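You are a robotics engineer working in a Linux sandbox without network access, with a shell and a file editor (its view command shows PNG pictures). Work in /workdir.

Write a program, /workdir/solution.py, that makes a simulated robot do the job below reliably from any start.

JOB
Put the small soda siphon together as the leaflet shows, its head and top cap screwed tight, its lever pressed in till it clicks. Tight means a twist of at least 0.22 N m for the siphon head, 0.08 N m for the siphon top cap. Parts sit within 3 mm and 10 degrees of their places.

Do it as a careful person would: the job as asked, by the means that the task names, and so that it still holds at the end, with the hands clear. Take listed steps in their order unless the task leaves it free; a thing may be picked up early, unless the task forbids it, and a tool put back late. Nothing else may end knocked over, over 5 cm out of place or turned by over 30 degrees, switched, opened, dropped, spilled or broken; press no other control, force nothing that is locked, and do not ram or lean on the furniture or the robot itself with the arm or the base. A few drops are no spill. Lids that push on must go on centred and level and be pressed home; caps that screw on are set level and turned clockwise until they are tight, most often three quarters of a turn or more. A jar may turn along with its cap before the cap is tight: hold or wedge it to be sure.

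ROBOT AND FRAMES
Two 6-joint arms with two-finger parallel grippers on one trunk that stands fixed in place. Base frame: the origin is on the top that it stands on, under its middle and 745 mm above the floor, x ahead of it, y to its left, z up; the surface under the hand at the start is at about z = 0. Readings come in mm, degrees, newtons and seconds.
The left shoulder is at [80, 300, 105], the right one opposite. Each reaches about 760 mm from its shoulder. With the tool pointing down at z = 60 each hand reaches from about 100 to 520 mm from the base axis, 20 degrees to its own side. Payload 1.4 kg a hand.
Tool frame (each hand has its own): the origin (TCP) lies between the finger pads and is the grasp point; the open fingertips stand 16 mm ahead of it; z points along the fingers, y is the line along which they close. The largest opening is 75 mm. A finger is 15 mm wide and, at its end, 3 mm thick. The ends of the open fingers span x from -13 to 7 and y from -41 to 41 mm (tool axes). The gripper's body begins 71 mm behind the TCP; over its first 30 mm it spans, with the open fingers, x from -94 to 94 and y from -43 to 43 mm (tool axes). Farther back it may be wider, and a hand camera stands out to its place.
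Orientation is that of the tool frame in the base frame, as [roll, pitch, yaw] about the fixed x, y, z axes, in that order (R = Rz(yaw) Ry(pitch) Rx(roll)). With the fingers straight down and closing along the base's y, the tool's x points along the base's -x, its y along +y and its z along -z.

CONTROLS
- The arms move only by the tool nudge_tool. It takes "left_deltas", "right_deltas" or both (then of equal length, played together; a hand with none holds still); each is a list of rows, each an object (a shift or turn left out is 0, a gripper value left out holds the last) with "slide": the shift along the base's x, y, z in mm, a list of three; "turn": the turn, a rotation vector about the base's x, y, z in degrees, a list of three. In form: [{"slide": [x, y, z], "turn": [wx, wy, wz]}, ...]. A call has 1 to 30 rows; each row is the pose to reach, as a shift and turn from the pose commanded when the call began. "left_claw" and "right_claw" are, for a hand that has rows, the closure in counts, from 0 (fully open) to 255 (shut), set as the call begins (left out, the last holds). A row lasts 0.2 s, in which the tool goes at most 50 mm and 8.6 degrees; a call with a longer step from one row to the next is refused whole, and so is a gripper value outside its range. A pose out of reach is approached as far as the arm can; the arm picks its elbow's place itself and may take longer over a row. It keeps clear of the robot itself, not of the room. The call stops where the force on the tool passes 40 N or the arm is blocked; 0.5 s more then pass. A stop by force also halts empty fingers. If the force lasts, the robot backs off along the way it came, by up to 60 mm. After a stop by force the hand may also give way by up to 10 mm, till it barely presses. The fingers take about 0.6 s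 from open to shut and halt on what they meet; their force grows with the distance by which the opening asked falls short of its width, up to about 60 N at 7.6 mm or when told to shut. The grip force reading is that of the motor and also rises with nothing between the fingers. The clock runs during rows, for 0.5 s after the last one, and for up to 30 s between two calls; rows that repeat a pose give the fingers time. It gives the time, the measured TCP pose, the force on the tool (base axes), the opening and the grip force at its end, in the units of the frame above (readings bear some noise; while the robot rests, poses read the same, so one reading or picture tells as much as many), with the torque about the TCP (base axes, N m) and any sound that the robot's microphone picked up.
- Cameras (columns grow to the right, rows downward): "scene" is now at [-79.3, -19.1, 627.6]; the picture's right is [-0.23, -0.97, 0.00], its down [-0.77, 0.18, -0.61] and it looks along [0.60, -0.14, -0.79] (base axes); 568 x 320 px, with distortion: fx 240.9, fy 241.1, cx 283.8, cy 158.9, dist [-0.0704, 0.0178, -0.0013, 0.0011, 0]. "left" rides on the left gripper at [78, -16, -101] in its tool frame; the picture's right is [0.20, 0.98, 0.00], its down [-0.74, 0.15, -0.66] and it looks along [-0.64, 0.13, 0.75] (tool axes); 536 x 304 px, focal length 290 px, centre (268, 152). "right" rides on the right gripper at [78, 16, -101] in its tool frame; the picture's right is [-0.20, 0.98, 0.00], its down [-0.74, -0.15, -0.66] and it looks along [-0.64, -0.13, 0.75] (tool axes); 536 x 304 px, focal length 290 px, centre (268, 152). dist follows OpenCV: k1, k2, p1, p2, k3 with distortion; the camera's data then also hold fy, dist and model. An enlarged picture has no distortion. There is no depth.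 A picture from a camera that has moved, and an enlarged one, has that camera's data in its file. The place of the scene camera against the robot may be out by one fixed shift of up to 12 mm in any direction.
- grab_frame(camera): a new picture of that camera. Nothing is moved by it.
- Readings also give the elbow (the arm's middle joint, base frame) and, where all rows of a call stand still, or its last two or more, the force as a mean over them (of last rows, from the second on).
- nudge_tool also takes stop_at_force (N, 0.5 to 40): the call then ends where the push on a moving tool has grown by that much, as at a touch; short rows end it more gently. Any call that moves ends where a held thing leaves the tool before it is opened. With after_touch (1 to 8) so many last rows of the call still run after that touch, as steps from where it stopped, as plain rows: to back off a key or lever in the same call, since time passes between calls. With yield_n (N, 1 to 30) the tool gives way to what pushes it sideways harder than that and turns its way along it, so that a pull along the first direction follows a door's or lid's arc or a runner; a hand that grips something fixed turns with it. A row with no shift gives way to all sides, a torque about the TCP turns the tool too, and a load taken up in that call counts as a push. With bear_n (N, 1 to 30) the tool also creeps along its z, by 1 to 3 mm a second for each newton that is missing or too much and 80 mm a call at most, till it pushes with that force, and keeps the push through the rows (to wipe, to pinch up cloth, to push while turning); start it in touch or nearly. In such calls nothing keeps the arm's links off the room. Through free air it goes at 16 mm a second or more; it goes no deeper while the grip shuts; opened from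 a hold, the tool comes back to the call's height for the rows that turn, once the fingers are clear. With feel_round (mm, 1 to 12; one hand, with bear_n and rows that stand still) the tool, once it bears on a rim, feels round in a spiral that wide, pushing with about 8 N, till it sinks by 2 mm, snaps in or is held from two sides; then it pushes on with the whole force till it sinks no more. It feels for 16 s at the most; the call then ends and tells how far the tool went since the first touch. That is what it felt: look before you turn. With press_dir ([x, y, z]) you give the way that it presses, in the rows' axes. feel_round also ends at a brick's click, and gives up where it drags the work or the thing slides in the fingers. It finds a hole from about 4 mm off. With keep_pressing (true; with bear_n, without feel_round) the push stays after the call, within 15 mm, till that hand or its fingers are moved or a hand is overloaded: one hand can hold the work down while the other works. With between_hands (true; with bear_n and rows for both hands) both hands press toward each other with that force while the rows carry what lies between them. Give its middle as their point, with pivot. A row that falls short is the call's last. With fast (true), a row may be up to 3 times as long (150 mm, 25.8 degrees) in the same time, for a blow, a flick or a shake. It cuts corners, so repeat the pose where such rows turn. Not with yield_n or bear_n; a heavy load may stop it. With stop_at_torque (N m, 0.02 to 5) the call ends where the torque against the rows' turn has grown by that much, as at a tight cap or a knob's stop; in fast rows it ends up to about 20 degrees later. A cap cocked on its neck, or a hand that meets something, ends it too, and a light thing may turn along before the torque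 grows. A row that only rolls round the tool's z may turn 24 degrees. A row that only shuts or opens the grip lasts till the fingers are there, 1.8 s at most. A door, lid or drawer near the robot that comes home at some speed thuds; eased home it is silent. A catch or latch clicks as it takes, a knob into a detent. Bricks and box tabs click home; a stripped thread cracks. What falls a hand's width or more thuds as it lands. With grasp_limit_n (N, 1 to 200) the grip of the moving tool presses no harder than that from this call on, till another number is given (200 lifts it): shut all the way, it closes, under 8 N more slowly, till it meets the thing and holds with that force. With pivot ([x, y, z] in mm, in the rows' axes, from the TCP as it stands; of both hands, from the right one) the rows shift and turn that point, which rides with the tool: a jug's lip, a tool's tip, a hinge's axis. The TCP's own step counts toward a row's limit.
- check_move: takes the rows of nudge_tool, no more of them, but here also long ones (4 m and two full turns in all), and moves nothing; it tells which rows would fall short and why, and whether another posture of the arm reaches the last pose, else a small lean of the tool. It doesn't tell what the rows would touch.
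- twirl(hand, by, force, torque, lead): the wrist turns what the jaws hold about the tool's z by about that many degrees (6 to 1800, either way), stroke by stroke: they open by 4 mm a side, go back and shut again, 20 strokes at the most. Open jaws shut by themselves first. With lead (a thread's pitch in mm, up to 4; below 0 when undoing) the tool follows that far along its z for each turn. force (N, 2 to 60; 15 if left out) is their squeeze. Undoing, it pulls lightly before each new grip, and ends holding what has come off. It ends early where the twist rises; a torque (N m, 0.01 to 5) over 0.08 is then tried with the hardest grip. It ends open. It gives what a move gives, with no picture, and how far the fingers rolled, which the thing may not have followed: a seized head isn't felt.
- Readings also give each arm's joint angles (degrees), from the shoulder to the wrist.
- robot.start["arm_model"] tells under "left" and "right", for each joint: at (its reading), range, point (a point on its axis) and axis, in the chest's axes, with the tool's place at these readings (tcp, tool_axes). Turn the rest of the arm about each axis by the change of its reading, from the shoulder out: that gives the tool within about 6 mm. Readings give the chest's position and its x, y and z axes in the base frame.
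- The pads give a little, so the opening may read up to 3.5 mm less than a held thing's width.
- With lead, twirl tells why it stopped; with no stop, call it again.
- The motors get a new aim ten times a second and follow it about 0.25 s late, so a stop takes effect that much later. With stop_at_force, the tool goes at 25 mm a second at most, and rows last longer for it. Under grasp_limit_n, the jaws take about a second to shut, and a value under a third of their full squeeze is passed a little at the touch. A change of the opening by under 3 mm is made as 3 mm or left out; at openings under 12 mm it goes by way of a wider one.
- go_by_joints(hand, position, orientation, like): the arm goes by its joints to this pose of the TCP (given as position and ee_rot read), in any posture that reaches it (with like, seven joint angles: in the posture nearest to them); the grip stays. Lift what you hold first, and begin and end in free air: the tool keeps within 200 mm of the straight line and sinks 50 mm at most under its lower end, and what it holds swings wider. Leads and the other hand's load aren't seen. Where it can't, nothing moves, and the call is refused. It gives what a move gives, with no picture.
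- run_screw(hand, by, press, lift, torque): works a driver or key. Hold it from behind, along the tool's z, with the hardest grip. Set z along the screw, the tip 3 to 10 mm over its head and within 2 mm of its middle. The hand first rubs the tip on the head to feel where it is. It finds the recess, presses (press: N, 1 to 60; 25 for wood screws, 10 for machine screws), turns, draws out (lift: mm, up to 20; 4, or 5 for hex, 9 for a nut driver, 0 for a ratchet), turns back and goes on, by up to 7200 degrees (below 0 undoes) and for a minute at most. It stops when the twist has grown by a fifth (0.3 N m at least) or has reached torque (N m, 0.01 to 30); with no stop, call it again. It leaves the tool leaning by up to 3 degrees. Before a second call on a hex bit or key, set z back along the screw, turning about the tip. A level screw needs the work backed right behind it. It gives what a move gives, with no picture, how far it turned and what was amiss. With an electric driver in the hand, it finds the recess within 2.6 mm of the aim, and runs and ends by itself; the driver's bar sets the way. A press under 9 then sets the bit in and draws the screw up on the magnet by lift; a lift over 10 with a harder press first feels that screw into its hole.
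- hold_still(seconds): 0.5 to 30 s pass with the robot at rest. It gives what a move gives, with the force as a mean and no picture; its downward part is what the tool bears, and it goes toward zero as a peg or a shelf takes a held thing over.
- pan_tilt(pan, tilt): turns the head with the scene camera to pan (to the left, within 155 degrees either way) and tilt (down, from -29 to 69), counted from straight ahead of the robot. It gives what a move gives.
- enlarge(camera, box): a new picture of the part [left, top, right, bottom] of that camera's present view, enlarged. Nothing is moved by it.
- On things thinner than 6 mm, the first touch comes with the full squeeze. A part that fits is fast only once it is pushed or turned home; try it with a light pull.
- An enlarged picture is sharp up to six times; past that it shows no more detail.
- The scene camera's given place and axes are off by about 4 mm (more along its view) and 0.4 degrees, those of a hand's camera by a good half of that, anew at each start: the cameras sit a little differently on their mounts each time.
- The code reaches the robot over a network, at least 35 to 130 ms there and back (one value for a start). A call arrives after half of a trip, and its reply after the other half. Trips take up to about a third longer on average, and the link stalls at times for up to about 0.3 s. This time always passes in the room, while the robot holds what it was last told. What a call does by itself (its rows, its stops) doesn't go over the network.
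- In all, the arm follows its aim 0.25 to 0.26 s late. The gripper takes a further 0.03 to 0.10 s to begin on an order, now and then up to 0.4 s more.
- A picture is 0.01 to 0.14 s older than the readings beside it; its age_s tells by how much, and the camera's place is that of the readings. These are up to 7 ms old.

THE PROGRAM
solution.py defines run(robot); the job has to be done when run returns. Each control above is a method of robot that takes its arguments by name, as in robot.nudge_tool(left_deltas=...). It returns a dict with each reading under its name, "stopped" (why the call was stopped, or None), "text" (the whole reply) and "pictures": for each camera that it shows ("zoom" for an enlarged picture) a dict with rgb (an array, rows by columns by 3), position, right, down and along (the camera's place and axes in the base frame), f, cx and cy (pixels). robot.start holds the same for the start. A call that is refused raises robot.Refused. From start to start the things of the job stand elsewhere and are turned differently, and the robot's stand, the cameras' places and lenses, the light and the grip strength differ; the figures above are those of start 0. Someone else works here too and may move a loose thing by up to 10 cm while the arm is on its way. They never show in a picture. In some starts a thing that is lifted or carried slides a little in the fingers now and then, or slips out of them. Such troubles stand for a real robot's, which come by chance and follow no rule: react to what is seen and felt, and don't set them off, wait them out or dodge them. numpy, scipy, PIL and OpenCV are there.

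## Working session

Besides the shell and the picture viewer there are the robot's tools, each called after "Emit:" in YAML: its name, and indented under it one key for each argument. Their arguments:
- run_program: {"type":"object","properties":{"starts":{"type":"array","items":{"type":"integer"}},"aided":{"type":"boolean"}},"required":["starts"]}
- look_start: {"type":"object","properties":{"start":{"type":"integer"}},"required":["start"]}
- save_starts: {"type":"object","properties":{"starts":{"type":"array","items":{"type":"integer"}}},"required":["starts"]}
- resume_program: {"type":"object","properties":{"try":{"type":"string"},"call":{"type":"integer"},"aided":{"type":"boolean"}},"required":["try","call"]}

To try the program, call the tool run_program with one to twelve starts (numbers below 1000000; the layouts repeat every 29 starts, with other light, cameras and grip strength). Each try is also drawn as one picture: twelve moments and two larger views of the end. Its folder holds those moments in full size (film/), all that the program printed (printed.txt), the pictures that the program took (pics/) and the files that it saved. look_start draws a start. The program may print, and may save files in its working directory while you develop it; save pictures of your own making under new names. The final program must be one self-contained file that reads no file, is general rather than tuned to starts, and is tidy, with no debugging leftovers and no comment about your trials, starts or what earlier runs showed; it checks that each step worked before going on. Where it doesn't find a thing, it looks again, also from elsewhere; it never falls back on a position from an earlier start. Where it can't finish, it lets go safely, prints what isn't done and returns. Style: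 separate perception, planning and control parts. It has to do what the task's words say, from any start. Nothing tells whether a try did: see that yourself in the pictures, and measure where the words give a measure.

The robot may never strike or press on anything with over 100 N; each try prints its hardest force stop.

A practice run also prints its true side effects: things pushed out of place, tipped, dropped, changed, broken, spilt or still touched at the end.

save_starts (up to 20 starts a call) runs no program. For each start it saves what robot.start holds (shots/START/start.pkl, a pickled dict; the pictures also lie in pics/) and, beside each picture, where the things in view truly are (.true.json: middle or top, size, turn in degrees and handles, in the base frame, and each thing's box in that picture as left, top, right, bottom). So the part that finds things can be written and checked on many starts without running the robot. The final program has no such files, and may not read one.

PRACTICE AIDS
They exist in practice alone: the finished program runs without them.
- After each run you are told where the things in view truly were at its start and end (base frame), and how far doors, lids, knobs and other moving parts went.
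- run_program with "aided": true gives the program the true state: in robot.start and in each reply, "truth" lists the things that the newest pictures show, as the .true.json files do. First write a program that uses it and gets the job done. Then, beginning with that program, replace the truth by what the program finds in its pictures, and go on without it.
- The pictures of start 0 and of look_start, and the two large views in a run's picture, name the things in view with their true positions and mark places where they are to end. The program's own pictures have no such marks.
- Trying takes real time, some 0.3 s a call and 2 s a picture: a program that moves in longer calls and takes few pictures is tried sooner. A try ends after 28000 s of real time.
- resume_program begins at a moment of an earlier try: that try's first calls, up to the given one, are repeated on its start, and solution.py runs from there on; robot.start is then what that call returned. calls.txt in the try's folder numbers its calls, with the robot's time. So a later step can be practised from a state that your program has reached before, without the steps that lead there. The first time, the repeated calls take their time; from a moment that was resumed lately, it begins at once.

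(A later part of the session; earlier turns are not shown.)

```bash
cd /workdir && cat src/n_siphon.py
```

```text
# =====================================================================================
# Control: putting a part into the siphon, and screwing it down
# =====================================================================================

class Mating:
    """A held part on its way into the siphon. Heights are those of its foot; the bias is how far it hangs from where it is reckoned."""

    def __init__(self, mover, hand, spin):
        self.mover, self.eyes, self.bottle = mover, mover.eyes, mover.world.bottle
        self.hand, self.watcher, self.thing, self.part = hand, mover.partner(hand), hand.load, hand.load.part
        self.spin = spin
        self.top = self.part.gates[0] + 14
        steep = unit(apply(inv(self.thing.in_hand), self.eyes.mounts[hand.side][:3, 3]))[2] > 0.8
        self.cameras = (self.watcher.side, 'scene') if steep or self.part.name == 'tube' else (hand.side, self.watcher.side, 'scene')
        self.bias, self.offset, self.height, self.lag = np.zeros(3), np.zeros(3), self.top, np.zeros(6)

    def pose_at(self, height):
        return pose(self.bottle.T[:3, 3] + height * EZ, rot_z(self.spin))

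    def tool(self, height):
        return shifted(self.pose_at(height), self.offset - self.bias) @ inv(self.thing.in_hand)

    @property
    def held(self):
        return shifted(self.hand.pose @ self.thing.in_hand, self.bias)

    @property
    def foot(self):
        return self.held[:3, 3] - self.bottle.T[:3, 3]

    @property
    def mouth(self):
        return self.pose_at(self.part.gates[0])[:3, 3]

    def present(self):
        """Bring the part over the siphon, and the other hand's camera to where it sees both from the side."""
        mover, eyes, hand = self.mover, self.eyes, self.hand
        mover.go(hand, hand.joints_for(self.tool(self.top)))
        mover.check_load(hand)
        cameras = [name for name in self.cameras if name != self.watcher.side and eyes.commands(name, self.mouth)]
        seen = hand.side in cameras and eyes.sight(hand, self.bottle)
        if not (self.post_watcher(*cameras[:1]) and eyes.sight(self.watcher, self.bottle) or seen):
            self.bottle.suspect = True
            raise Trouble('the bottle is not where it was')

    def post_watcher(self, camera=None):
        """Take the other hand to a lookout across the view of a camera. Tells whether there is one."""
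        watcher, blind = self.watcher, camera and heading(self.mouth - self.eyes.camera(camera).eye)
        for lookout in self.mover.planner.posts(self.hand, self.part, self.tool(self.part.release), blind)[:3]:
            watcher.open()
            if self.mover.drive(watcher, lookout.plan):
                return True
        return False

    def views(self, gate, reach):
        """Views of the part over a gate. If the cameras as they stand are not enough, the watcher goes round."""
        for name in self.cameras:
            yield self.eyes.over_siphon(name, self.thing, self.held, gate, reach)
        if self.post_watcher(self.watcher.side):
            yield self.eyes.over_siphon(self.watcher.side, self.thing, self.held, gate, reach)

    def measure(self, gate, reach):
        """See from two sides how the part truly hangs over a gate. Tells whether that worked."""
        T = self.eyes.compare(self.thing, self.views(gate, reach), self.held, gate, reach)
        if T is None:
            return False
        held = self.hand.pose @ self.thing.in_hand
        turn = align(held[:3, 2], T[:3, 2]) if self.thing.body.round else T[:3, :3] @ held[:3, :3].T
        held = turned(held, turn, apply(held, self.part.grip))
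        self.thing.in_hand, self.bias = inv(self.hand.pose) @ held, T[:3, 3] - held[:3, 3]
        print('  foot', self.foot, 'bias', self.bias)  # dev
        return True

    def sink(self, height, speed=6.0):
        """Straight down or up, allowing for the lag of the joints."""
        hand = self.hand
        path = [hand.joints_for(self.tool(z)) for z in np.linspace(self.height, height, 2 + int(abs(height - self.height) / 4))]
        self.height = height
        hand.require(hand.follow([hand.aim] + [q + hand.lead(q) + self.lag for q in path[1:]], speed))

    def hover(self, height, across):
        """Come down to a height in free air, again and again till the joints' lag in sinking is learnt."""
        for attempt in range(8):
            self.sink(height + 8)
            self.sink(height)
            miss = self.foot - self.offset - height * EZ
            settled = norm(miss[:2]) < across * max(1.0, attempt / 4) and abs(miss[2]) < 1.8
            self.lag += (0.25 if settled else 0.6) * np.clip(self.hand.joints_for(self.tool(height)) - self.hand.joints, -1.0, 1.0)
            if settled:
                break
        print('  hover', attempt, self.foot)  # dev

    def descend(self, height, leeway):
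        """Sink till the foot is at a height, pushing no more than gently. Tells whether it got about there."""
        self.sink(height)
        if self.foot[2] > height + 1.0:
            self.sink(height - min(self.foot[2] - height, 3.0))
        state(self.hand, f'descend {height} foot {self.foot}')  # dev
        return self.foot[2] < height + leeway

    def insert(self):
        """Take the part down through its gates, to where it is let go."""
        gates = self.part.gates
        try:
            self.hover(gates[0] + 7, 3.0)
            if not (self.measure(gates[0], 4.0) or self.measure(gates[0], 10.0)):
                raise Trouble(f'the {self.part.name} cannot be seen over the siphon')
            for gate, below in zip(gates, [gate + 4 for gate in gates[1:]] + [self.part.release]):
                self.pass_gate(gate, below)
            if self.part.name == 'lever':
                self.press_home()
        except Trouble:
            self.bottle.oriented = False
            self.hand.exert(self.part.weight, apply(self.thing.in_hand, self.thing.body.centre))
            self.height = self.foot[2]
            self.sink(self.top)
            raise

    def pass_gate(self, gate, below):
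        """Line the part up over a gate and peck till it is through. Later rounds try a little to each side."""
        for attempt in range(6):
            self.offset = np.zeros(3)
            for _ in range(3):
                self.hover(gate + 3, 1.2)
                before = self.bias
                if not self.measure(gate, 3.0) or norm((self.bias - before)[:2]) < 1.2:
                    break
            self.offset = 0.8 * (attempt > 1) * direction(90 * attempt)
            for _ in range(3):
                self.hover(gate + 3, 0.6)
                if self.peck(gate, below):
                    return
                self.bottle.landmark = None
        raise Trouble(f'the {self.part.name} does not go in')

    def peck(self, gate, below):
        """Sink through a gate to a height below it, stage by stage. Tells whether the part got in."""
        for depth in [depth for depth in (5, 15, 30, 55, 85, 120) if depth < gate - below - 2] + [gate - below]:
            if not self.descend(gate - depth, np.clip(depth / 5, 2, 12)):
                if depth > 10:
                    raise Trouble(f'the {self.part.name} sticks on its way down')
                return False
        return True

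    def press_home(self):
        """Push ever harder till there is a click."""
        link = self.mover.link
        link.heard = []
        for force in range(6, 32, 3):
            self.hand.exert(-force, self.part.depth)
            self.sink(self.part.seat)
            state(self.hand, f'press {force} foot {self.foot}')  # dev
            if link.heard:
                break
        self.hand.exert()
        self.sink(self.part.seat)
        if not link.heard:
            raise Trouble(f'the {self.part.name} does not click')

    def let_go(self):
        """Open the hand and draw it back."""
        hand = self.hand
        T = pose(self.mover.planner.site + EZ * self.part.berth, rot_z(heading(self.held[:3, 0])))
        hand.relax()
        hand.open(self.part.opening)
        self.thing.shape, self.bottle.landmark = self.thing.body.shape, None
        self.mover.world.fit(self.thing, T)
        hand.line(backed(hand.pose, 35))


class Turning:
    """A hand that turns a part on the siphon clockwise, in strokes from a first heading to a last one.
    With a holder on the bottle that screws the part down; without one, the whole siphon turns."""

    def __init__(self, mover, hand, part, first, last, holder=None):
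        self.mover, self.world, self.hand, self.part, self.holder = mover, mover.world, hand, part, holder
        self.first, self.last, self.yaw = first, last, last

    @property
    def height(self):
        return self.world.fitted[self.part.name][2, 3]

    @property
    def twist(self):
        """The twist between the two hands: the mean of three rough readings."""
        return (self.hand.torque[2] - self.hand.effort(twisting=True)[3] - self.holder.torque[2]) / 3

    def tool(self, yaw):
        return self.mover.planner.turning_pose(self.part, self.height, yaw)

    def __enter__(self):
        hand, partner = self.hand, self.mover.partner(self.hand)
        hand.open(self.part.opening)
        if partner.idle:
            self.mover.rest(partner, hand.arm_balls(np.array([hand.joints_for(self.tool(yaw)) for yaw in np.linspace(self.first, self.last, 5)])))
        self.mover.go(hand, hand.joints_for(backed(self.tool(self.last), 35)))
        self.mover.confirm(hand, self.world.bottle)
        if self.holder:
            self.mover.take_hold(self.holder)
        hand.line(self.tool(self.last))
        return self

    def __exit__(self, *_):
        self.hand.relax()
        self.hand.open(self.part.opening)
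        self.hand.line(backed(self.hand.pose, 35))

    def wind_back(self):
        hand = self.hand
        hand.require(hand.sweep([self.tool(yaw) for yaw in np.linspace(self.yaw, self.first, 2 + int((self.first - self.yaw) / 3))]))
        self.yaw = self.first

    def stroke(self, span):
        """Grip, turn bit by bit and let go. Tells whether the part was so firm that the fingers slid on it."""
        hand, part, bottle = self.hand, self.part, self.world.bottle
        hand.reach(self.tool(self.first), part.depth, across=1.0, rise=1.5)
        if abs(hand.close(part.squeeze) - part.width + 1.5) > 2.7:
            raise Trouble(f'the grip on the {part.name} failed')
        start, centre, firm = hand.pose, apply(hand.pose, part.depth), False
        drop = min(part.pitch / 360, max(0.0, self.height - part.seat) / span) if self.holder else 0.0
        bottle.landmark, bottle.oriented = None, bottle.oriented and part.name != 'head'
        hand.exert(-1.5, part.depth)
        twists = []  # dev
        for turns in np.array_split(np.linspace(0, span, 2 + int(span / 2))[1:], math.ceil(span / 37) if self.holder else 1):
            hand.require(hand.sweep([shifted(turned(start, rot_z(-turn), centre), -EZ * drop * turn) for turn in turns], turn=5.0))
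            firm = self.holder is not None and self.twist > part.firm
            if self.holder: twists.append((self.twist, hand.torque[2], -hand.effort(twisting=True)[3], -self.holder.torque[2]))  # dev
            if firm:
                break
        turn = -rotvec(hand.pose[:3, :3] @ start[:3, :3].T)[2]
        print(f'stroke {part.name} h {self.height:.1f} turn {turn:.0f}', np.array(twists).ravel(), f'w {hand.opening}', bottle.T[:2, 3])  # dev
        hand.relax()
        hand.open(part.opening)
        self.yaw = self.first - turn
        self.world.fitted[part.name] = shifted(self.world.fitted[part.name], -EZ * drop * turn)
        if part.name == 'head' and not firm:
            bottle.T = bottle.T @ pose(rotation=rot_z(-turn))
        if self.holder:
            self.mover.follow_hold(self.holder)
        return firm

    def tighten(self):
        """Screw on till the fingers have slid in three strokes running. Tells whether it came to that."""
        span, firm = self.first - self.last, 0
        for _ in range(5 + math.ceil(360 / span * (1.2 + (self.height - self.part.seat) / self.part.pitch))):
            self.wind_back()
            firm = firm + 1 if self.stroke(span) else 0
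            if firm == 3:
                return True
        return False
```

```bash
cd /workdir && cat src/p_job.py
```

```text
# =====================================================================================
# The job
# =====================================================================================

Step = collections.namedtuple('Step', 'title work')


class Job:
    """The steps of the leaflet. Each starts from what is known of the table, so that it can be tried again."""

    TRIES = 8

    def __init__(self, robot):
        self.mover = Mover(robot)
        self.link, self.world, self.hands = self.mover.link, self.mover.world, self.mover.hands
        self.eyes, self.planner, self.survey = self.mover.eyes, self.mover.planner, Survey(self.mover.eyes)
        self.steps = [Step('look at the table', self.prepare), Step('stand the bottle between the arms', self.site_bottle)]
        for name in ORDER:
            self.steps.append(self.fitting(name))
            if PARTS[name].pitch:
                self.steps.append(Step(f'screw the {name} tight', functools.partial(self.screw, PARTS[name])))
        self.steps.append(Step('take the hands clear', self.clear))

    def fitting(self, name):
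        return Step(f'put the {name} in place', functools.partial(self.fit, self.world.things[name]))

    def run(self):
        troubles, tried, upset = collections.Counter(), collections.defaultdict(list), False
        while self.steps and troubles[self.steps[0].title] < self.TRIES:
            title, work = self.steps[0]
            self.mover.tried = tried[title]
            if not upset: checkpoint(self, title)  # dev
            try:
                if upset:
                    self.recover()
                work()
                self.steps.pop(0)
                upset = False
            except Trouble as trouble:
                print(f'Trouble: {trouble}')
                troubles[title] += 1
                upset = True
        if self.steps:
            with contextlib.suppress(Trouble):
                self.clear()
        print('Not done: ' + '; '.join(step.title for step in self.steps) if self.steps else 'The siphon is put together.')

    @contextlib.contextmanager
    def risking(self, names):
        """If the work at the siphon goes wrong meanwhile, go back to make sure of some parts that sit loose there."""
        try:
            yield
        except Trouble:
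            self.steps[:0] = map(self.fitting, names)
            raise

    # ---- finding things

    def missing(self):
        held = [hand.load for hand in self.hands.values()]
        return [thing for thing in self.world.things.values() if thing.T is None and thing.name not in self.world.fitted and thing not in held]

    def prepare(self):
        self.world.ground.learn(self.eyes.camera('scene'))
        for hand in self.hands.values():
            self.mover.rise(hand)
            if not self.eyes.measure_mount(hand):
                self.eyes.measure_mount(hand)
        for hand in self.hands.values():
            hand.travel([hand.joints, FOLDED])
        self.link.call('pan_tilt', pan=0, tilt=55)
        self.world.ground.learn(self.eyes.picture('scene'))
        self.survey.find('scene', self.missing(), closely=True)
        for hand in self.hands.values():
            self.take_bearings(hand)
            self.mover.rest(hand)
        self.hunt(list(self.world.things.values()))

    def take_bearings(self, hand):
        """Learn where a hand truly is, by looking at standing things from two sides and from a safe distance."""
        marks = [thing for thing in self.world.loose() if thing.standing and thing.name not in ('tube', 'spring')]
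        blind, looks = None, 0
        for least, thing in itertools.product((45, 35), marks):
            point = apply(thing.T, thing.shape.middle)
            for lookout in self.planner.lookouts(hand, point, (10, 25, 40), (270, 330), 25 if looks else least, blind=blind)[:1]:
                self.mover.go(hand, lookout.plan)
                if self.eyes.sight(hand, thing):
                    blind, looks = heading(point - self.eyes.camera(hand.side).eye), looks + 1
                    near = sorted(marks, key=lambda mark: norm(mark.centre - hand.pose[:3, 3]))
                    list(itertools.islice((mark for mark in near if mark is not thing and self.eyes.glance(hand, mark)), 2))
            if looks == 2:
                return
        if not looks:
            raise Trouble(f'the {hand.side} hand cannot take its bearings')

    def viewpoints(self):
        """Cameras to search with, each brought into place when its turn comes, and whether to search closely."""
        coverage = Coverage(self.survey)
        for camera in ('scene',) + SIDES:
            yield camera, False
        coverage.discount('scene')
        for hand in self.hands.values():
            self.mover.rest(hand)
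        yield 'scene', True
        coverage.discount('scene')
        postures = [(hand.side, joints) for hand in self.hands.values() if hand.load is None for joints in self.planner.vantages(hand)]
        for side, joints in itertools.islice(iter(lambda: coverage.best_view(postures), None), 16):
            coverage.discount(side, joints)
            self.hands[side].open()
            with contextlib.suppress(Trouble):
                self.mover.go(self.hands[side], joints)
            yield side, False

    def make_sure(self, thing):
        """Take a close look at a thing that has been found only dimly. Tells whether its place is known after that."""
        hand = self.mover.look_down_on(thing, self.hands.values()) if thing.T is not None and thing.dim else None
        if hand is not None:
            if thing.tumbled:
                self.survey.find(hand.side, [thing])
            if not self.eyes.sight(hand, thing):
                thing.lose()
        return thing.T is not None

    def hunt(self, things):
        """Search for things from more and more places. Gives those that are still missing."""
        things = [thing for thing in things if not self.make_sure(thing)]
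        for camera, closely in self.viewpoints() if things else ():
            self.survey.find(camera, things, closely)
            things = [thing for thing in things if not self.make_sure(thing)]
            if not things:
                break
        for thing in things:
            thing.decoys.clear()
        return things

    def check_table(self):
        """Find again whatever has gone from its place."""
        vanished = self.survey.vanished()
        gone = [thing for thing in self.world.loose() if thing.suspect or thing in vanished]
        print('  gone', [thing.name for thing in gone])  # dev
        for thing in gone:
            thing.lose()
        self.hunt([thing for thing in self.missing() if thing in gone])

    def recover(self):
        for hand in self.hands.values():
            hand.relax(keep_weight=True)
            if hand.load is not None:
                with contextlib.suppress(Trouble):
                    self.mover.check_load(hand)
        self.check_table()

    def need(self, *things):
        for thing in self.hunt([thing for thing in self.missing() if thing in things]):
            raise Trouble(f'the {thing.name} cannot be found')

    def holder_of(self, thing):
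        return next((hand for hand in self.hands.values() if hand.load is thing), None)

    # ---- the steps

    def site_bottle(self):
        bottle = self.world.bottle
        self.set_down_loads()
        self.need(bottle)
        site = self.planner.best_site()
        print('site', site, self.planner.site)  # dev
        if norm(site - self.planner.site) > 1:
            self.mover.carry_bottle(site)

    def set_down_loads(self):
        for hand in self.hands.values():
            if hand.load is not None:
                self.mover.lay_down(hand)

    def fit(self, thing):
        self.need(self.world.bottle)
        if thing.name not in self.world.fitted:
            self.put_in(thing)
        self.check_seat(thing)

    def put_in(self, thing):
        if not self.planner.fittable(thing.part):
            self.site_bottle()
            raise Trouble(f'the bottle stood where the {thing.name} cannot be fitted')
        if not self.holder_of(thing):
            self.set_down_loads()
        self.need(thing)
        hand = self.holder_of(thing) or self.fetch(thing)
        self.check_table()
        self.need(self.world.bottle)
        matings = self.planner.matings(hand, thing.part, thing.in_hand, [self.mover.find_slot()] if thing.name == 'lever' else None)
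        matings = best_first(option._replace(merit=option.merit - wariness(self.mover.tried, hand, option.plan[1])) for option in matings)
        if not matings or matings[0].merit < -2:
            self.set_down_loads()
            self.mover.tried.clear()
            raise Trouble(f'the {thing.name} cannot be fitted as it is held')
        spin, tool = matings[0].plan
        self.mover.tried.append((hand, tool))
        mating = Mating(self.mover, hand, spin)
        mating.present()
        with self.risking([name for name in list(self.world.fitted)[-1:] if not PARTS[name].pitch]):
            mating.insert()
        mating.let_go()

    def check_seat(self, thing):
        """Make sure that a part has stayed where it was put: by seeing it there, or else by finding it nowhere else."""
        guess = self.world.bottle.T @ self.world.fitted[thing.name]
        T = self.mover.find_seated(thing, guess)
        print('seated', thing.name, None if T is None else (T[:3, 3] - guess[:3, 3], np.degrees(T[:2, 2])))  # dev
        if T is None:
            self.world.unfit(thing)
            if not self.hunt([thing]) and thing.dim:
                self.set_down_loads()
                self.hunt([thing])
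            if thing.T is not None and not thing.dim:
                raise Trouble(f'the {thing.name} has fallen off the siphon')
            self.world.fit(thing, guess)
        elif T[2, 3] > thing.part.berth + 2.8:
            raise Trouble(f'the {thing.name} sits too high')
        elif thing.part.pitch:
            self.world.fit(thing, T)

    def fetch(self, thing):
        """Pick a part up, after whatever it takes to make that possible. Gives the hand."""
        for _ in range(4):
            if not self.make_handy(thing):
                break
            self.mover.tried.clear()
            self.need(thing)
        if thing.name == 'lever':
            self.face_slot(thing)
        return self.mover.pick(thing, lambda: self.planner.picks(thing, [slot_heading(self.world)] if thing.name == 'lever' else None))[0]

    def make_handy(self, thing):
        """Move a part that lies badly for being picked and fitted. Tells whether it has been moved."""
        doubt, picks = 3 * len(self.mover.tried), self.planner.picks(thing)
        direct = top_merit(picks) - doubt
        if direct > 30:
            return False
        if max(direct - 10, top_merit(self.planner.grips(thing, fitting=False)) - doubt) < -12 and self.planner.drags(thing):
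            self.mover.drag(thing)
            self.make_sure(thing)
        elif top_merit(self.planner.resettings(thing)) > direct + 45:
            self.mover.reset(thing)
        elif not picks:
            self.mover.turn_over(thing)
        else:
            return False
        return True

    def face_slot(self, lever):
        """Turn the siphon, if the lever is then easier to fit."""
        slot, turns = self.mover.find_slot(), np.arange(0, 360, 10)
        merits = np.array([top_merit(self.planner.picks(lever, [slot - turn])) for turn in turns])
        steady = ndimage.minimum_filter1d(merits, 3, mode='wrap') - turns / 60
        print('lever merits', merits.round())  # dev
        if merits[0] < steady.max() - 4:
            self.turn_siphon(turns[np.argmax(steady)])
            self.mover.find_slot()

    def turn_siphon(self, angle):
        """Turn the whole siphon clockwise by its tight head."""
        head = PARTS['head']
        yaws, hand = max(((self.planner.sweeps(hand, head)[0], hand) for hand in self.hands.values()), key=lambda way: len(way[0]))
        if len(yaws) < 6:
            raise Trouble('no hand can turn the siphon')
        spare = max(0, len(yaws) - 23) // 2
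        goal = slot_heading(self.world) - angle
        with Turning(self.mover, hand, head, yaws[spare], yaws[-1 - spare]) as turning:
            for _ in range(10):
                turning.wind_back()
                self.mover.confirm(hand, self.world.bottle)
                left = (slot_heading(self.world) - goal + 20) % 360 - 20
                if left < 5:
                    return
                turning.stroke(min(left, turning.first - turning.last))

    def screw(self, part):
        self.need(self.world.bottle)
        ways = self.planner.screwings(part)
        if not ways:
            self.site_bottle()
            raise Trouble(f'the bottle stood where the {part.name} cannot be screwed on')
        _, hand, (hold, first, last) = ways[0]
        holder, thing = self.mover.partner(hand), self.world.things[part.name]
        with self.risking([part.name]):
            with self.mover.holding(holder, hold), Turning(self.mover, hand, part, first, last, holder) as turning:
                firm = turning.tighten()
            if part.name == 'head':
                self.mover.find_slot()
            T = self.mover.find_seated(thing, self.world.bottle.T @ self.world.fitted[part.name])
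            if T is None:
                raise Trouble(f'the {part.name} cannot be seen on the siphon')
        print('screwed', T[:3, 3], heading(T[:3, 0]))  # dev
        self.world.fit(thing, T)
        if not firm or T[2, 3] > part.seat + 2.2:
            raise Trouble(f'the {part.name} is not tight')
        self.world.fit(thing, pose(rotation=T[:3, :3]))

    def clear(self):
        self.set_down_loads()
        for hand in self.hands.values():
            self.mover.rest(hand)


def run(robot):
    Job(robot).run()
```

Emit:
run_program:
  starts: [61,62,63,64,65,66,67,68,69,71,72,73]

```text
start 61: the program ran to its end; ended at 1022 s after 709 calls; force stops 0; side effects: none; picture: runs/077_start61/film.png
truly, at the start (base frame, mm): small siphon bottle middle [108.0, -132.0, 93.0], turned 127.0 degrees; neck seal middle [374.0, 27.0, 6.0], turned 121.0 degrees; dip tube middle [330.0, 127.0, 100.0], turned -85.0 degrees; valve plunger middle [141.0, -236.0, 19.0], turned -140.0 degrees; siphon head middle [199.0, 248.0, 13.0], turned -7.0 degrees; siphon lever middle [487.0, -218.0, 7.0], turned 26.0 degrees; siphon top cap middle [252.0, -361.0, 14.0], turned -132.0 degrees; siphon leaflet middle [557.0, 363.0, 133.0], turned -95.0 degrees; tube stand middle [330.0, 127.0, 25.0], turned -85.0 degrees; bicarbonate box middle [605.0, -520.0, 85.0], turned -100.0 degrees
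truly, at the end (base frame, mm): small siphon bottle middle [235.0, -17.0, 93.0], turned 149.0 degrees; valve plunger middle [236.0, -17.0, 224.0], turned -78.0 degrees; siphon head middle [219.0, -27.0, 202.0], turned 33.0 degrees; siphon lever middle [258.0, -3.0, 225.0], turned 33.0 degrees; siphon top cap middle [235.0, -17.0, 238.0], turned -25.0 degrees
The siphon is put together.

start 62: the program ran to its end; ended at 1165 s after 801 calls; force stops 0; side effects: none; picture: runs/077_start62/film.png
truly, at the start (base frame, mm): small siphon bottle middle [398.0, 102.0, 93.0], turned -142.0 degrees; neck seal middle [269.0, 227.0, 6.0], turned 7.0 degrees; dip tube middle [354.0, 214.0, 100.0], turned -89.0 degrees; valve plunger middle [239.0, -321.0, 19.0], turned 56.0 degrees; valve spring middle [490.0, -188.0, 8.0], turned 49.0 degrees; siphon head middle [170.0, 158.0, 13.0], turned 104.0 degrees; siphon lever middle [279.0, -166.0, 7.0], turned 132.0 degrees; siphon top cap middle [347.0, -316.0, 14.0], turned -4.0 degrees; tube stand middle [354.0, 214.0, 25.0], turned -89.0 degrees; siphon leaflet middle [568.0, 384.0, 133.0], turned -95.0 degrees; bicarbonate box middle [605.0, -520.0, 85.0], turned -100.0 degrees
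truly, at the end (base frame, mm): small siphon bottle middle [315.0, -12.0, 93.0], turned -75.0 degrees; neck seal middle [315.0, -13.0, 184.0], turned 64.0 degrees; dip tube middle [314.0, -13.0, 113.0], turned -34.0 degrees; valve spring middle [315.0, -12.0, 231.0], turned 91.0 degrees; siphon head middle [328.0, -27.0, 202.0], turned 132.0 degrees; siphon lever middle [297.0, 7.0, 225.0], turned 132.0 degrees; siphon top cap middle [315.0, -12.0, 238.0], turned 59.0 degrees
Trouble: the seal is not where it was
The siphon is put together.

start 63: the program ran to its end; ended at 1025 s after 715 calls; force stops 0; side effects: none; picture: runs/077_start63/film.png
truly, at the start (base frame, mm): small siphon bottle middle [169.0, 5.0, 93.0], turned -61.0 degrees; neck seal middle [322.0, 168.0, 6.0], turned 125.0 degrees; dip tube middle [414.0, 214.0, 100.0], turned -134.0 degrees; valve plunger middle [486.0, 60.0, 19.0], turned 80.0 degrees; valve spring middle [336.0, 62.0, 8.0], turned -166.0 degrees; siphon head middle [530.0, 236.0, 13.0], turned 139.0 degrees; siphon top cap middle [156.0, -136.0, 14.0], turned -74.0 degrees; tube stand middle [414.0, 214.0, 25.0], turned -134.0 degrees; bicarbonate box middle [166.0, -477.0, 85.0], turned -145.0 degrees; siphon leaflet middle [740.0, 160.0, 133.0], turned -130.0 degrees
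truly, at the end (base frame, mm): small siphon bottle middle [352.0, -69.0, 93.0], turned 130.0 degrees; siphon head middle [365.0, -55.0, 202.0], turned -134.0 degrees; siphon lever middle [333.0, -88.0, 225.0], turned -134.0 degrees; siphon top cap middle [352.0, -69.0, 238.0], turned -32.0 degrees
The siphon is put together.

start 64: the program ran to its end; ended at 1091 s after 758 calls; force stops 0; side effects: none; picture: runs/077_start64/film.png
truly, at the start (base frame, mm): small siphon bottle middle [151.0, -130.0, 93.0], turned -81.0 degrees; neck seal middle [411.0, -178.0, 6.0], turned -106.0 degrees; dip tube middle [599.0, 18.0, 100.0], turned -166.0 degrees; valve plunger middle [236.0, 26.0, 19.0], turned 125.0 degrees; siphon head middle [393.0, 83.0, 15.0], turned -18.0 degrees; siphon lever middle [308.0, -4.0, 7.0], turned 167.0 degrees; siphon top cap middle [348.0, -144.0, 14.0], turned 90.0 degrees; siphon leaflet middle [727.0, -274.0, 133.0], turned 179.0 degrees; tube stand middle [599.0, 18.0, 25.0], turned -166.0 degrees
truly, at the end (base frame, mm): small siphon bottle middle [272.0, 102.0, 93.0], turned 57.0 degrees; dip tube middle [272.0, 103.0, 113.0], turned -66.0 degrees; siphon head middle [287.0, 90.0, 202.0], turned 140.0 degrees; siphon lever middle [251.0, 119.0, 225.0], turned 141.0 degrees; siphon top cap middle [272.0, 102.0, 238.0], turned 111.0 degrees
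The siphon is put together.

start 65: the program ran to its end; ended at 1029 s after 706 calls; force stops 0; side effects: none; picture: runs/077_start65/film.png
truly, at the start (base frame, mm): small siphon bottle middle [246.0, 1.0, 93.0], turned -82.0 degrees; neck seal middle [450.0, 348.0, 6.0], turned 110.0 degrees; dip tube middle [382.0, 203.0, 100.0], turned -102.0 degrees; valve plunger middle [185.0, 119.0, 19.0], turned 19.0 degrees; siphon head middle [240.0, 308.0, 13.0], turned 0.0 degrees; siphon lever middle [33.0, -181.0, 7.0], turned -145.0 degrees; siphon top cap middle [282.0, 130.0, 14.0], turned 159.0 degrees; tube stand middle [382.0, 203.0, 25.0], turned -102.0 degrees; siphon leaflet middle [655.0, 146.0, 133.0], turned -136.0 degrees; bicarbonate box middle [95.0, -477.0, 85.0], turned -145.0 degrees
truly, at the end (base frame, mm): small siphon bottle middle [243.0, 5.0, 93.0], turned -171.0 degrees; valve plunger middle [243.0, 5.0, 224.0], turned -109.0 degrees; valve spring middle [243.0, 4.0, 231.0], turned -83.0 degrees; siphon head middle [231.0, 21.0, 202.0], turned -53.0 degrees; siphon lever middle [259.0, -16.0, 225.0], turned -52.0 degrees; siphon top cap middle [243.0, 5.0, 238.0], turned 136.0 degrees
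The siphon is put together.

start 66: the program ran to its end; ended at 1004 s after 709 calls; force stops 0; side effects: none; picture: runs/077_start66/film.png
truly, at the start (base frame, mm): small siphon bottle middle [295.0, 97.0, 93.0], turned 96.0 degrees; neck seal middle [389.0, 161.0, 6.0], turned -148.0 degrees; dip tube middle [480.0, 332.0, 100.0], turned -122.0 degrees; valve plunger middle [202.0, 11.0, 19.0], turned 123.0 degrees; valve spring middle [435.0, 96.0, 8.0], turned -92.0 degrees; siphon lever middle [293.0, 222.0, 7.0], turned 125.0 degrees; siphon top cap middle [190.0, -95.0, 14.0], turned 103.0 degrees; tube stand middle [480.0, 331.0, 25.0], turned -122.0 degrees; bicarbonate box middle [166.0, -407.0, 85.0], turned -145.0 degrees; siphon leaflet middle [746.0, 254.0, 133.0], turned -140.0 degrees
truly, at the end (base frame, mm): small siphon bottle middle [298.0, 99.0, 93.0], turned 83.0 degrees; dip tube middle [298.0, 99.0, 113.0], turned 172.0 degrees; siphon head middle [313.0, 87.0, 202.0], turned 143.0 degrees; siphon lever middle [277.0, 115.0, 225.0], turned 143.0 degrees; siphon top cap middle [298.0, 99.0, 238.0], turned 154.0 degrees
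The siphon is put together.

start 67: the program ran to its end; ended at 1143 s after 784 calls; force stops 0; side effects: none; picture: runs/077_start67/film.png
truly, at the start (base frame, mm): small siphon bottle middle [394.0, -171.0, 93.0], turned 25.0 degrees; neck seal middle [308.0, 256.0, 6.0], turned -13.0 degrees; dip tube middle [400.0, 276.0, 100.0], turned -121.0 degrees; valve plunger middle [209.0, 181.0, 19.0], turned 4.0 degrees; valve spring middle [379.0, -24.0, 8.0], turned -121.0 degrees; siphon head middle [357.0, 441.0, 13.0], turned -47.0 degrees; siphon lever middle [299.0, -68.0, 7.0], turned 11.0 degrees; siphon top cap middle [402.0, 71.0, 14.0], turned 75.0 degrees; tube stand middle [400.0, 276.0, 25.0], turned -121.0 degrees; siphon leaflet middle [611.0, 387.0, 133.0], turned -85.0 degrees; bicarbonate box middle [655.0, -470.0, 85.0], turned -100.0 degrees
truly, at the end (base frame, mm): small siphon bottle middle [283.0, 32.0, 93.0], turned -18.0 degrees; valve spring middle [283.0, 32.0, 231.0], turned -113.0 degrees; siphon head middle [278.0, 13.0, 202.0], turned 76.0 degrees; siphon lever middle [290.0, 58.0, 225.0], turned 76.0 degrees; siphon top cap middle [283.0, 32.0, 238.0], turned 77.0 degrees
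The siphon is put together.

start 68: the program ran to its end; ended at 1027 s after 717 calls; force stops 0; side effects: none; picture: runs/077_start68/film.png
truly, at the start (base frame, mm): small siphon bottle middle [130.0, -74.0, 93.0], turned -75.0 degrees; neck seal middle [157.0, 166.0, 6.0], turned 84.0 degrees; dip tube middle [335.0, 155.0, 100.0], turned -76.0 degrees; valve plunger middle [185.0, -246.0, 19.0], turned 142.0 degrees; valve spring middle [385.0, -234.0, 8.0], turned 156.0 degrees; siphon head middle [241.0, 282.0, 13.0], turned 96.0 degrees; siphon lever middle [252.0, -229.0, 7.0], turned 139.0 degrees; siphon top cap middle [432.0, 24.0, 14.0], turned -142.0 degrees; tube stand middle [335.0, 154.0, 25.0], turned -76.0 degrees; siphon leaflet middle [521.0, 444.0, 133.0], turned -86.0 degrees; bicarbonate box middle [555.0, -470.0, 85.0], turned -100.0 degrees
truly, at the end (base frame, mm): small siphon bottle middle [300.0, 2.0, 93.0], turned 123.0 degrees; siphon head middle [312.0, 18.0, 202.0], turned -126.0 degrees; siphon lever middle [285.0, -20.0, 225.0], turned -125.0 degrees; siphon top cap middle [300.0, 2.0, 238.0], turned -149.0 degrees
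The siphon is put together.

start 69: the program ran to its end; ended at 1155 s after 827 calls; force stops 0; side effects: none; picture: runs/077_start69/film.png
truly, at the start (base frame, mm): small siphon bottle middle [452.0, 345.0, 93.0], turned -132.0 degrees; neck seal middle [284.0, 91.0, 6.0], turned -60.0 degrees; dip tube middle [419.0, 220.0, 100.0], turned -134.0 degrees; valve plunger middle [172.0, -33.0, 19.0], turned -84.0 degrees; valve spring middle [74.0, 88.0, 8.0], turned -76.0 degrees; siphon head middle [339.0, -9.0, 13.0], turned -18.0 degrees; siphon lever middle [177.0, 72.0, 7.0], turned 139.0 degrees; siphon top cap middle [46.0, 150.0, 14.0], turned 135.0 degrees; tube stand middle [419.0, 220.0, 25.0], turned -134.0 degrees; siphon leaflet middle [684.0, 248.0, 133.0], turned -135.0 degrees
truly, at the end (base frame, mm): small siphon bottle middle [234.0, 7.0, 93.0], turned -75.0 degrees; valve plunger middle [234.0, 7.0, 224.0], turned 72.0 degrees; siphon head middle [245.0, -9.0, 202.0], turned 125.0 degrees; siphon lever middle [218.0, 29.0, 225.0], turned 126.0 degrees; siphon top cap middle [234.0, 7.0, 238.0], turned 19.0 degrees
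The siphon is put together.

start 71: the program ran to its end; ended at 1124 s after 772 calls; force stops 0; side effects: none; picture: runs/077_start71/film.png
truly, at the start (base frame, mm): small siphon bottle middle [365.0, -246.0, 93.0], turned -51.0 degrees; neck seal middle [491.0, 67.0, 6.0], turned 74.0 degrees; dip tube middle [364.0, 227.0, 100.0], turned -57.0 degrees; valve plunger middle [404.0, 90.0, 19.0], turned -30.0 degrees; valve spring middle [226.0, 236.0, 8.0], turned -55.0 degrees; siphon head middle [275.0, 354.0, 13.0], turned 107.0 degrees; siphon lever middle [501.0, -61.0, 7.0], turned 110.0 degrees; siphon top cap middle [238.0, 44.0, 14.0], turned 61.0 degrees; tube stand middle [364.0, 227.0, 25.0], turned -57.0 degrees; siphon leaflet middle [576.0, 434.0, 133.0], turned -95.0 degrees; bicarbonate box middle [655.0, -470.0, 85.0], turned -100.0 degrees
truly, at the end (base frame, mm): small siphon bottle middle [356.0, -47.0, 93.0], turned 74.0 degrees; siphon head middle [370.0, -61.0, 202.0], turned 136.0 degrees; siphon lever middle [337.0, -29.0, 225.0], turned 136.0 degrees; siphon top cap middle [356.0, -47.0, 238.0], turned 54.0 degrees
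The siphon is put together.

start 72: the program ran to its end; ended at 1125 s after 763 calls; force stops 0; side effects: none; picture: runs/077_start72/film.png
truly, at the start (base frame, mm): small siphon bottle middle [417.0, 292.0, 93.0], turned -160.0 degrees; neck seal middle [333.0, 125.0, 6.0], turned -100.0 degrees; dip tube middle [493.0, 188.0, 100.0], turned -133.0 degrees; valve plunger middle [181.0, 175.0, 19.0], turned 179.0 degrees; siphon head middle [214.0, 116.0, 13.0], turned -120.0 degrees; siphon lever middle [238.0, -293.0, 7.0], turned -36.0 degrees; siphon top cap middle [267.0, 14.0, 14.0], turned 83.0 degrees; tube stand middle [492.0, 188.0, 25.0], turned -133.0 degrees; bicarbonate box middle [131.0, -513.0, 85.0], turned -145.0 degrees; siphon leaflet middle [717.0, 110.0, 133.0], turned -134.0 degrees
truly, at the end (base frame, mm): small siphon bottle middle [393.0, -23.0, 93.0], turned 56.0 degrees; siphon head middle [377.0, -34.0, 202.0], turned 36.0 degrees; siphon lever middle [414.0, -7.0, 225.0], turned 36.0 degrees; siphon top cap middle [393.0, -23.0, 238.0], turned 59.0 degrees
The siphon is put together.

start 73: the program ran to its end; ended at 1077 s after 695 calls; force stops 0; side effects: none; picture: runs/077_start73/film.png
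truly, at the start (base frame, mm): small siphon bottle middle [478.0, -17.0, 93.0], turned -20.0 degrees; neck seal middle [219.0, 100.0, 6.0], turned -179.0 degrees; dip tube middle [407.0, 160.0, 100.0], turned -113.0 degrees; valve plunger middle [174.0, -135.0, 19.0], turned 61.0 degrees; valve spring middle [324.0, -139.0, 8.0], turned 79.0 degrees; siphon head middle [132.0, 83.0, 15.0], turned 166.0 degrees; siphon lever middle [349.0, -91.0, 7.0], turned 28.0 degrees; siphon top cap middle [517.0, -291.0, 14.0], turned -64.0 degrees; tube stand middle [407.0, 160.0, 25.0], turned -113.0 degrees; siphon leaflet middle [599.0, 345.0, 133.0], turned -90.0 degrees; bicarbonate box middle [655.0, -570.0, 85.0], turned -100.0 degrees
truly, at the end (base frame, mm): small siphon bottle middle [315.0, 21.0, 93.0], turned -83.0 degrees; siphon head middle [308.0, 3.0, 202.0], turned 68.0 degrees; siphon lever middle [325.0, 46.0, 225.0], turned 68.0 degrees; siphon top cap middle [315.0, 21.0, 238.0], turned -13.0 degrees
The siphon is put together.
```

View /workdir/runs/077_start69/film.png

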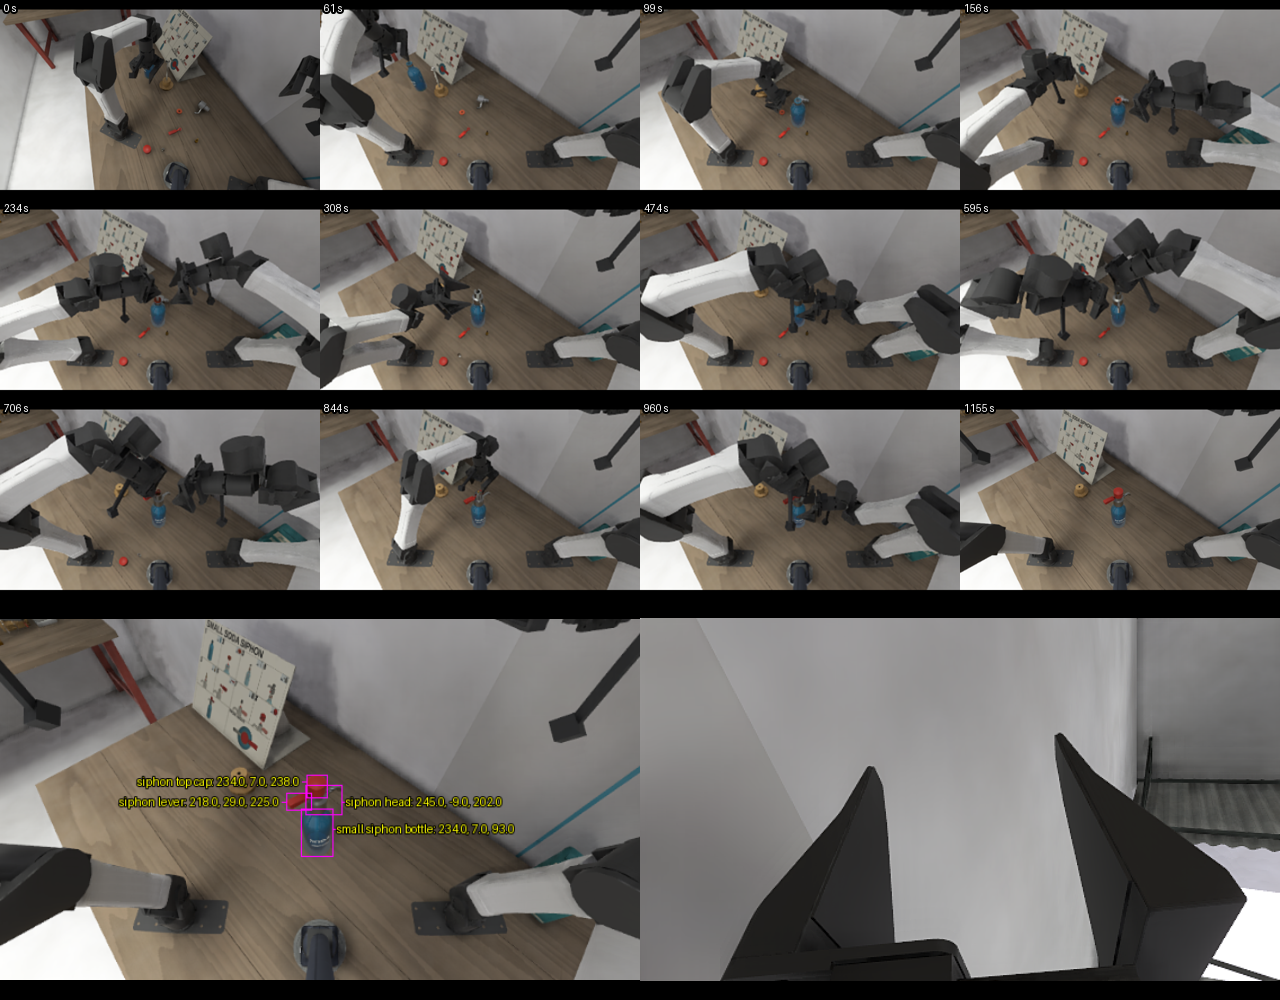

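```bash
cd /workdir && cp solution.py bak/final_077.py && ls runs/077_start69 runs/077_start69/film && tail -5 runs/077_start69/calls.txt && grep -il "crack\|thud" runs/077_*/* 2>/dev/null | head; cat src/g_collide.py
```

```text
runs/077_start69:
calls.txt
film
film.png
pics
printed.txt
solution.py

runs/077_start69/film:
00_0s.png
01_61s.png
02_99s.png
03_156s.png
04_234s.png
05_308s.png
06_474s.png
07_595s.png
08_706s.png
09_844s.png
10_960s.png
11_1155s.png
823 1144.6 s nudge_tool
824 1146.5 s nudge_tool
825 1146.6 s enlarge
826 1150.5 s nudge_tool
827 1154.7 s nudge_tool
runs/077_start71/film.png


# =====================================================================================
# Planning: the arms as balls, the things round them as distance functions
# =====================================================================================

LINK_BALLS = [
    [(0, 0, 0, 47), (0, 0, 60, 45), (0, 0, 110, 34), (0, 0, 160, 34), (0, 0, 210, 42), (0, 0, 264, 50)],
    [(-55, 0, 10, 48), (-60, 0, 60, 40), (-60, 0, 110, 32), (-60, 0, 155, 30), (-60, 0, 200, 32), (-60, 0, 245, 42)],
    [(-10, 0, 35, 30), (-55, 0, 40, 28), (-62, 0, 74, 40)],
    [(0, 0, 0, 33), (0, 0, 35, 31), (0, 0, 60, 30)],
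]
FIRST_WRIST_BALL = len(LINK_BALLS[0]) + len(LINK_BALLS[1])
FIRST_HAND_BALL = sum(len(b) for b in LINK_BALLS)


def hand_balls(side, opening):
    """The gripper with its camera, in the tool's frame."""
    balls = [(x, y, -82, 20) for x in (-76, -44, -12) for y in (-26, 0, 26)]
    beside = -1 if side == 'left' else 1
    balls += [(x, beside * (x + 44) / 7.5, -112, r) for x, r in ((5, 14), (30, 13), (55, 13), (84, 20))]
    for s in (-1, 1):
        finger = [(x, 15, -55, 14) for x in (-79, -55, -30, -6)]
        finger += [(-47, 9, -38, 10), (-26, 9, -36, 11), (-3, 9, -36, 10), (-30, 5, -21, 7), (-15, 5, -20, 7), (0, 5, -20, 7)]
        finger += [(-17, 3, -6, 5), (-7, 3, -6, 5), (2, 3, -6, 5), (-10, 2, 4, 4), (3, 2, 4, 4), (-4, 1.5, 13, 2.5), (4.5, 1.5, 13, 2.5)]
        balls += [(x, s * (opening / 2 + y), z, r) for x, y, z, r in finger]
    return np.array(balls, float)


def moved_balls(T, balls):
    return np.c_[apply(T, balls[:, :3]), balls[:, 3]]


def _turns(angles, axis):
    c, s = np.cos(np.radians(angles)), np.sin(np.radians(angles))
    i, j = (axis + 1) % 3, (axis + 2) % 3
    R = np.zeros((len(angles), 3, 3))
    R[:, axis, axis], R[:, i, i], R[:, j, j], R[:, i, j], R[:, j, i] = 1, c, c, -s, s
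    return R


def arm_balls(model, joints, hand):
    """Centres (postures x balls x 3) and radii of an arm's balls, with those of its hand and load."""
    side, q = model.side, np.atleast_2d(joints) + model.offsets
    swing = _turns(q[:, 0], 2)
    R = [swing @ _turns(q[:, 1:k].sum(1), 1) for k in (2, 3, 4)]
    R.append(R[2] @ _turns(q[:, 4], 0) @ _turns(q[:, 5], 2))
    p = [ARM_BASE[side] + SHOULDER_OUT * swing[:, :, 0]]
    for turn, step in zip(R, ((0, 0, UPPER_ARM), (-60, 0, 245), (0, 0, WRIST_LINK), WRIST_TO_TCP)):
        p.append(p[-1] + turn @ np.array(step, float))
    groups = [np.array(b, float) for b in LINK_BALLS] + [moved_balls(model.tool, hand)]
    centres = [at[:, None] + b[:, :3] @ turn.transpose(0, 2, 1) for at, turn, b in zip(p, R + R[-1:], groups)]
    return apply(model.base, np.concatenate(centres, 1)), np.concatenate([b[:, 3] for b in groups])


class Column:
    """An upright cylinder."""

    def __init__(self, at, radius, top):
        self.at, self.radius, self.top = np.array(at[:2], float), radius, top

    def distance(self, p):
        out = np.hypot(p[..., 0] - self.at[0], p[..., 1] - self.at[1]) - self.radius
        up = p[..., 2] - self.top
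        return np.where((out > 0) & (up > 0), np.hypot(out, up), np.maximum(out, up))


class Planes:
    """A convex solid, given by its faces' outward normals and offsets."""

    def __init__(self, planes, T=None):
        self.planes = np.array(planes, float).reshape(-1, 4) @ (np.eye(4) if T is None else inv(T))

    def distance(self, p):
        return (p @ self.planes[:, :3].T + self.planes[:, 3]).max(-1)


class Slab:
    def __init__(self, middle, halves):
        self.middle, self.halves = np.array(middle, float), np.array(halves, float)

    def distance(self, p):
        beyond = np.abs(p - self.middle) - self.halves
        return np.linalg.norm(np.maximum(beyond, 0), axis=-1) + np.minimum(beyond.max(-1), 0)


class Balls:
    def __init__(self, balls):
        balls = np.array(balls, float)
        self.centres, self.radii = balls[:, :3], balls[:, 3]

    def distance(self, p):
        flat = p.reshape(-1, 3)
        square = (flat * flat).sum(1)[:, None] - 2 * flat @ self.centres.T + (self.centres ** 2).sum(1)
        return (np.sqrt(np.maximum(square, 0)) - self.radii).min(1).reshape(p.shape[:-1])

    def hides(self, points, eye):
        lengths = np.linalg.norm(points - eye, axis=1)[:, None]
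        along = (points - eye) / lengths @ (self.centres - eye).T
        beside = ((self.centres - eye) ** 2).sum(1) - along ** 2
        return np.any((beside < self.radii ** 2) & (along > self.radii) & (along < lengths - self.radii), 1)


TRUNK = [Column((0, 0), 48, 64), Balls([(-z / 8, 0, z, 32) for z in range(60, 660, 30)])]
BASE_COLUMN = {side: Column(ARM_BASE[side], 55, 145) for side in SIDES}
AS_READ = {side: ArmModel(side, np.zeros(18)) for side in SIDES}
BASE_BLOCK = {side: Slab(ARM_BASE[side] * (1, 1, 0), (29, 104, 60)) for side in SIDES}


def self_clearance(side, centres, radii):
    """How far an arm's wrist and hand stay from its own base and upper arm."""
    ends, sizes = centres[:, FIRST_WRIST_BALL + 1:], radii[FIRST_WRIST_BALL + 1:]
    upper = len(LINK_BALLS[0])
    between = np.linalg.norm(ends[:, :, None] - centres[:, None, :upper], axis=3) - radii[:upper]
    return (np.minimum(between.min(2), BASE_BLOCK[side].distance(ends)) - sizes).min(1)


def swing_radius(joints):
    """How far the wrist is in front of the axis about which the arm swings. Near that axis the arm cannot be steered."""
    upper, fore, link = np.radians(np.cumsum(np.atleast_2d(joints)[:, 1:4], 1)).T
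    return SHOULDER_OUT + UPPER_ARM * np.sin(upper) + FOREARM * np.sin(fore - math.radians(FOREARM_BEND)) + WRIST_LINK * np.sin(link)


class Space:
    """What one arm, with the balls of its hand and load, has to keep clear of. Obstacles come as (obstacle, margin)."""

    def __init__(self, model, hand, obstacles):
        self.model, self.hand, self.obstacles = model, hand, obstacles

    def gaps(self, joints):
        """For each posture and obstacle: the free distance beyond the margin. The robot itself is the last obstacle:
        both as the arm truly stands, and as its readings have it, by which the robot stops it."""
        side, (centres, radii) = self.model.side, arm_balls(self.model, joints, self.hand)
        as_read = arm_balls(AS_READ[side], joints, self.hand)[0]
        found = [(obstacle.distance(centres) - radii).min(1) - margin for obstacle, margin in self.obstacles]
        own = [self_clearance(side, apply(inv(self.model.base), centres), radii) - 3, self_clearance(side, as_read, radii) - 8]
        own += [(solid.distance(as_read) - radii).min(1) - 12 for solid in TRUNK] + [swing_radius(joints) - 35]
        return np.stack(found + [np.min(own, 0)], 1)

    def clearance(self, joints):
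        return self.gaps(joints).min(1)


JOINT_SWEEP = np.array([8.0, 8.0, 7.0, 4.5, 3.5, 2.5])
FOLDED = np.array([0, -14, 40, 80, 0, 0], float)
TUCKED = np.array([FOLDED[1:], (-25, 90, 55, 0, 0), (-30, 75, 50, 0, 0), (-30, 110, 84, 0, 0), (-10, 50, -10, 0, 0)], float)


def between_joints(a, b, step=14.0):
    n = max(1, math.ceil(norm((b - a) * JOINT_SWEEP) / step))
    return a + (b - a) * np.linspace(0, 1, n + 1)[:, None]


def plan_path(space, start, goal, margin, effort=1200):
    """Corners of a path in the joints that keeps the margin, or near its ends as much as these do; None if there is none."""
    ends = np.array([start, goal])
    slack = np.minimum(space.gaps(ends), margin) - 2.0

    def free(a, b):
        q = between_joints(a, b)
        away = np.linalg.norm((q[:, None] - ends) * JOINT_SWEEP, axis=2)
        needed = np.minimum((slack + 0.08 * np.maximum(away - 20, 0)[:, :, None]).min(1), margin)
        return bool(np.all(space.gaps(q) >= needed))

    if free(start, goal):
        return [start, goal]
    rng = np.random.default_rng(int(abs(start.sum() * 100)))
    low, high = JOINT_LOW[space.model.side] + 4, JOINT_HIGH[space.model.side] - 4
    low[2] = 30.0
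    trees = [([start], [-1]), ([goal], [-1])]

    def grow(tree, target, stride):
        nodes, parents = tree
        i = int(np.argmin(np.linalg.norm((np.array(nodes) - target) * JOINT_SWEEP, axis=1)))
        length = norm((target - nodes[i]) * JOINT_SWEEP)
        new = target if length <= stride else nodes[i] + (target - nodes[i]) * stride / length
        if not free(nodes[i], new):
            return None
        nodes.append(new)
        parents.append(i)
        return new

    def branch(tree):
        nodes, parents = tree
        chain = [len(nodes) - 1]
        while parents[chain[-1]] >= 0:
            chain.append(parents[chain[-1]])
        return [nodes[i] for i in chain]

    for turn in range(effort):
        centre = start + (goal - start) * rng.random() + (0, -15, -10, 0, 0, 0)
        if turn > 40 and rng.random() < 0.5:
            sample = np.clip(np.r_[centre[0], TUCKED[rng.integers(len(TUCKED))]] + rng.normal(size=6) * (20, 8, 8, 12, 12, 12), low, high)
        else:
            sample = np.clip(centre + rng.normal(size=6) * min(75, 15 + 0.12 * turn), low, high)
        new = grow(trees[turn % 2], sample, 260.0)
        if new is not None and grow(trees[1 - turn % 2], new, 1e9) is not None:
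            path = branch(trees[0])[::-1] + branch(trees[1])[1:]
            for _ in range(25):
                dense = np.vstack([between_joints(a, b, 60.0)[:-1] for a, b in zip(path, path[1:])] + [goal])
                owner = np.concatenate([np.full(len(between_joints(a, b, 60.0)) - 1, k) for k, (a, b) in enumerate(zip(path, path[1:]))])
                i, j = np.sort(rng.integers(0, len(owner), 2))
                if owner[i] < owner[j] and free(dense[i], dense[j]):
                    path = path[:owner[i] + 1] + [dense[i], dense[j]] + path[owner[j] + 1:]
            return path
    return None
```

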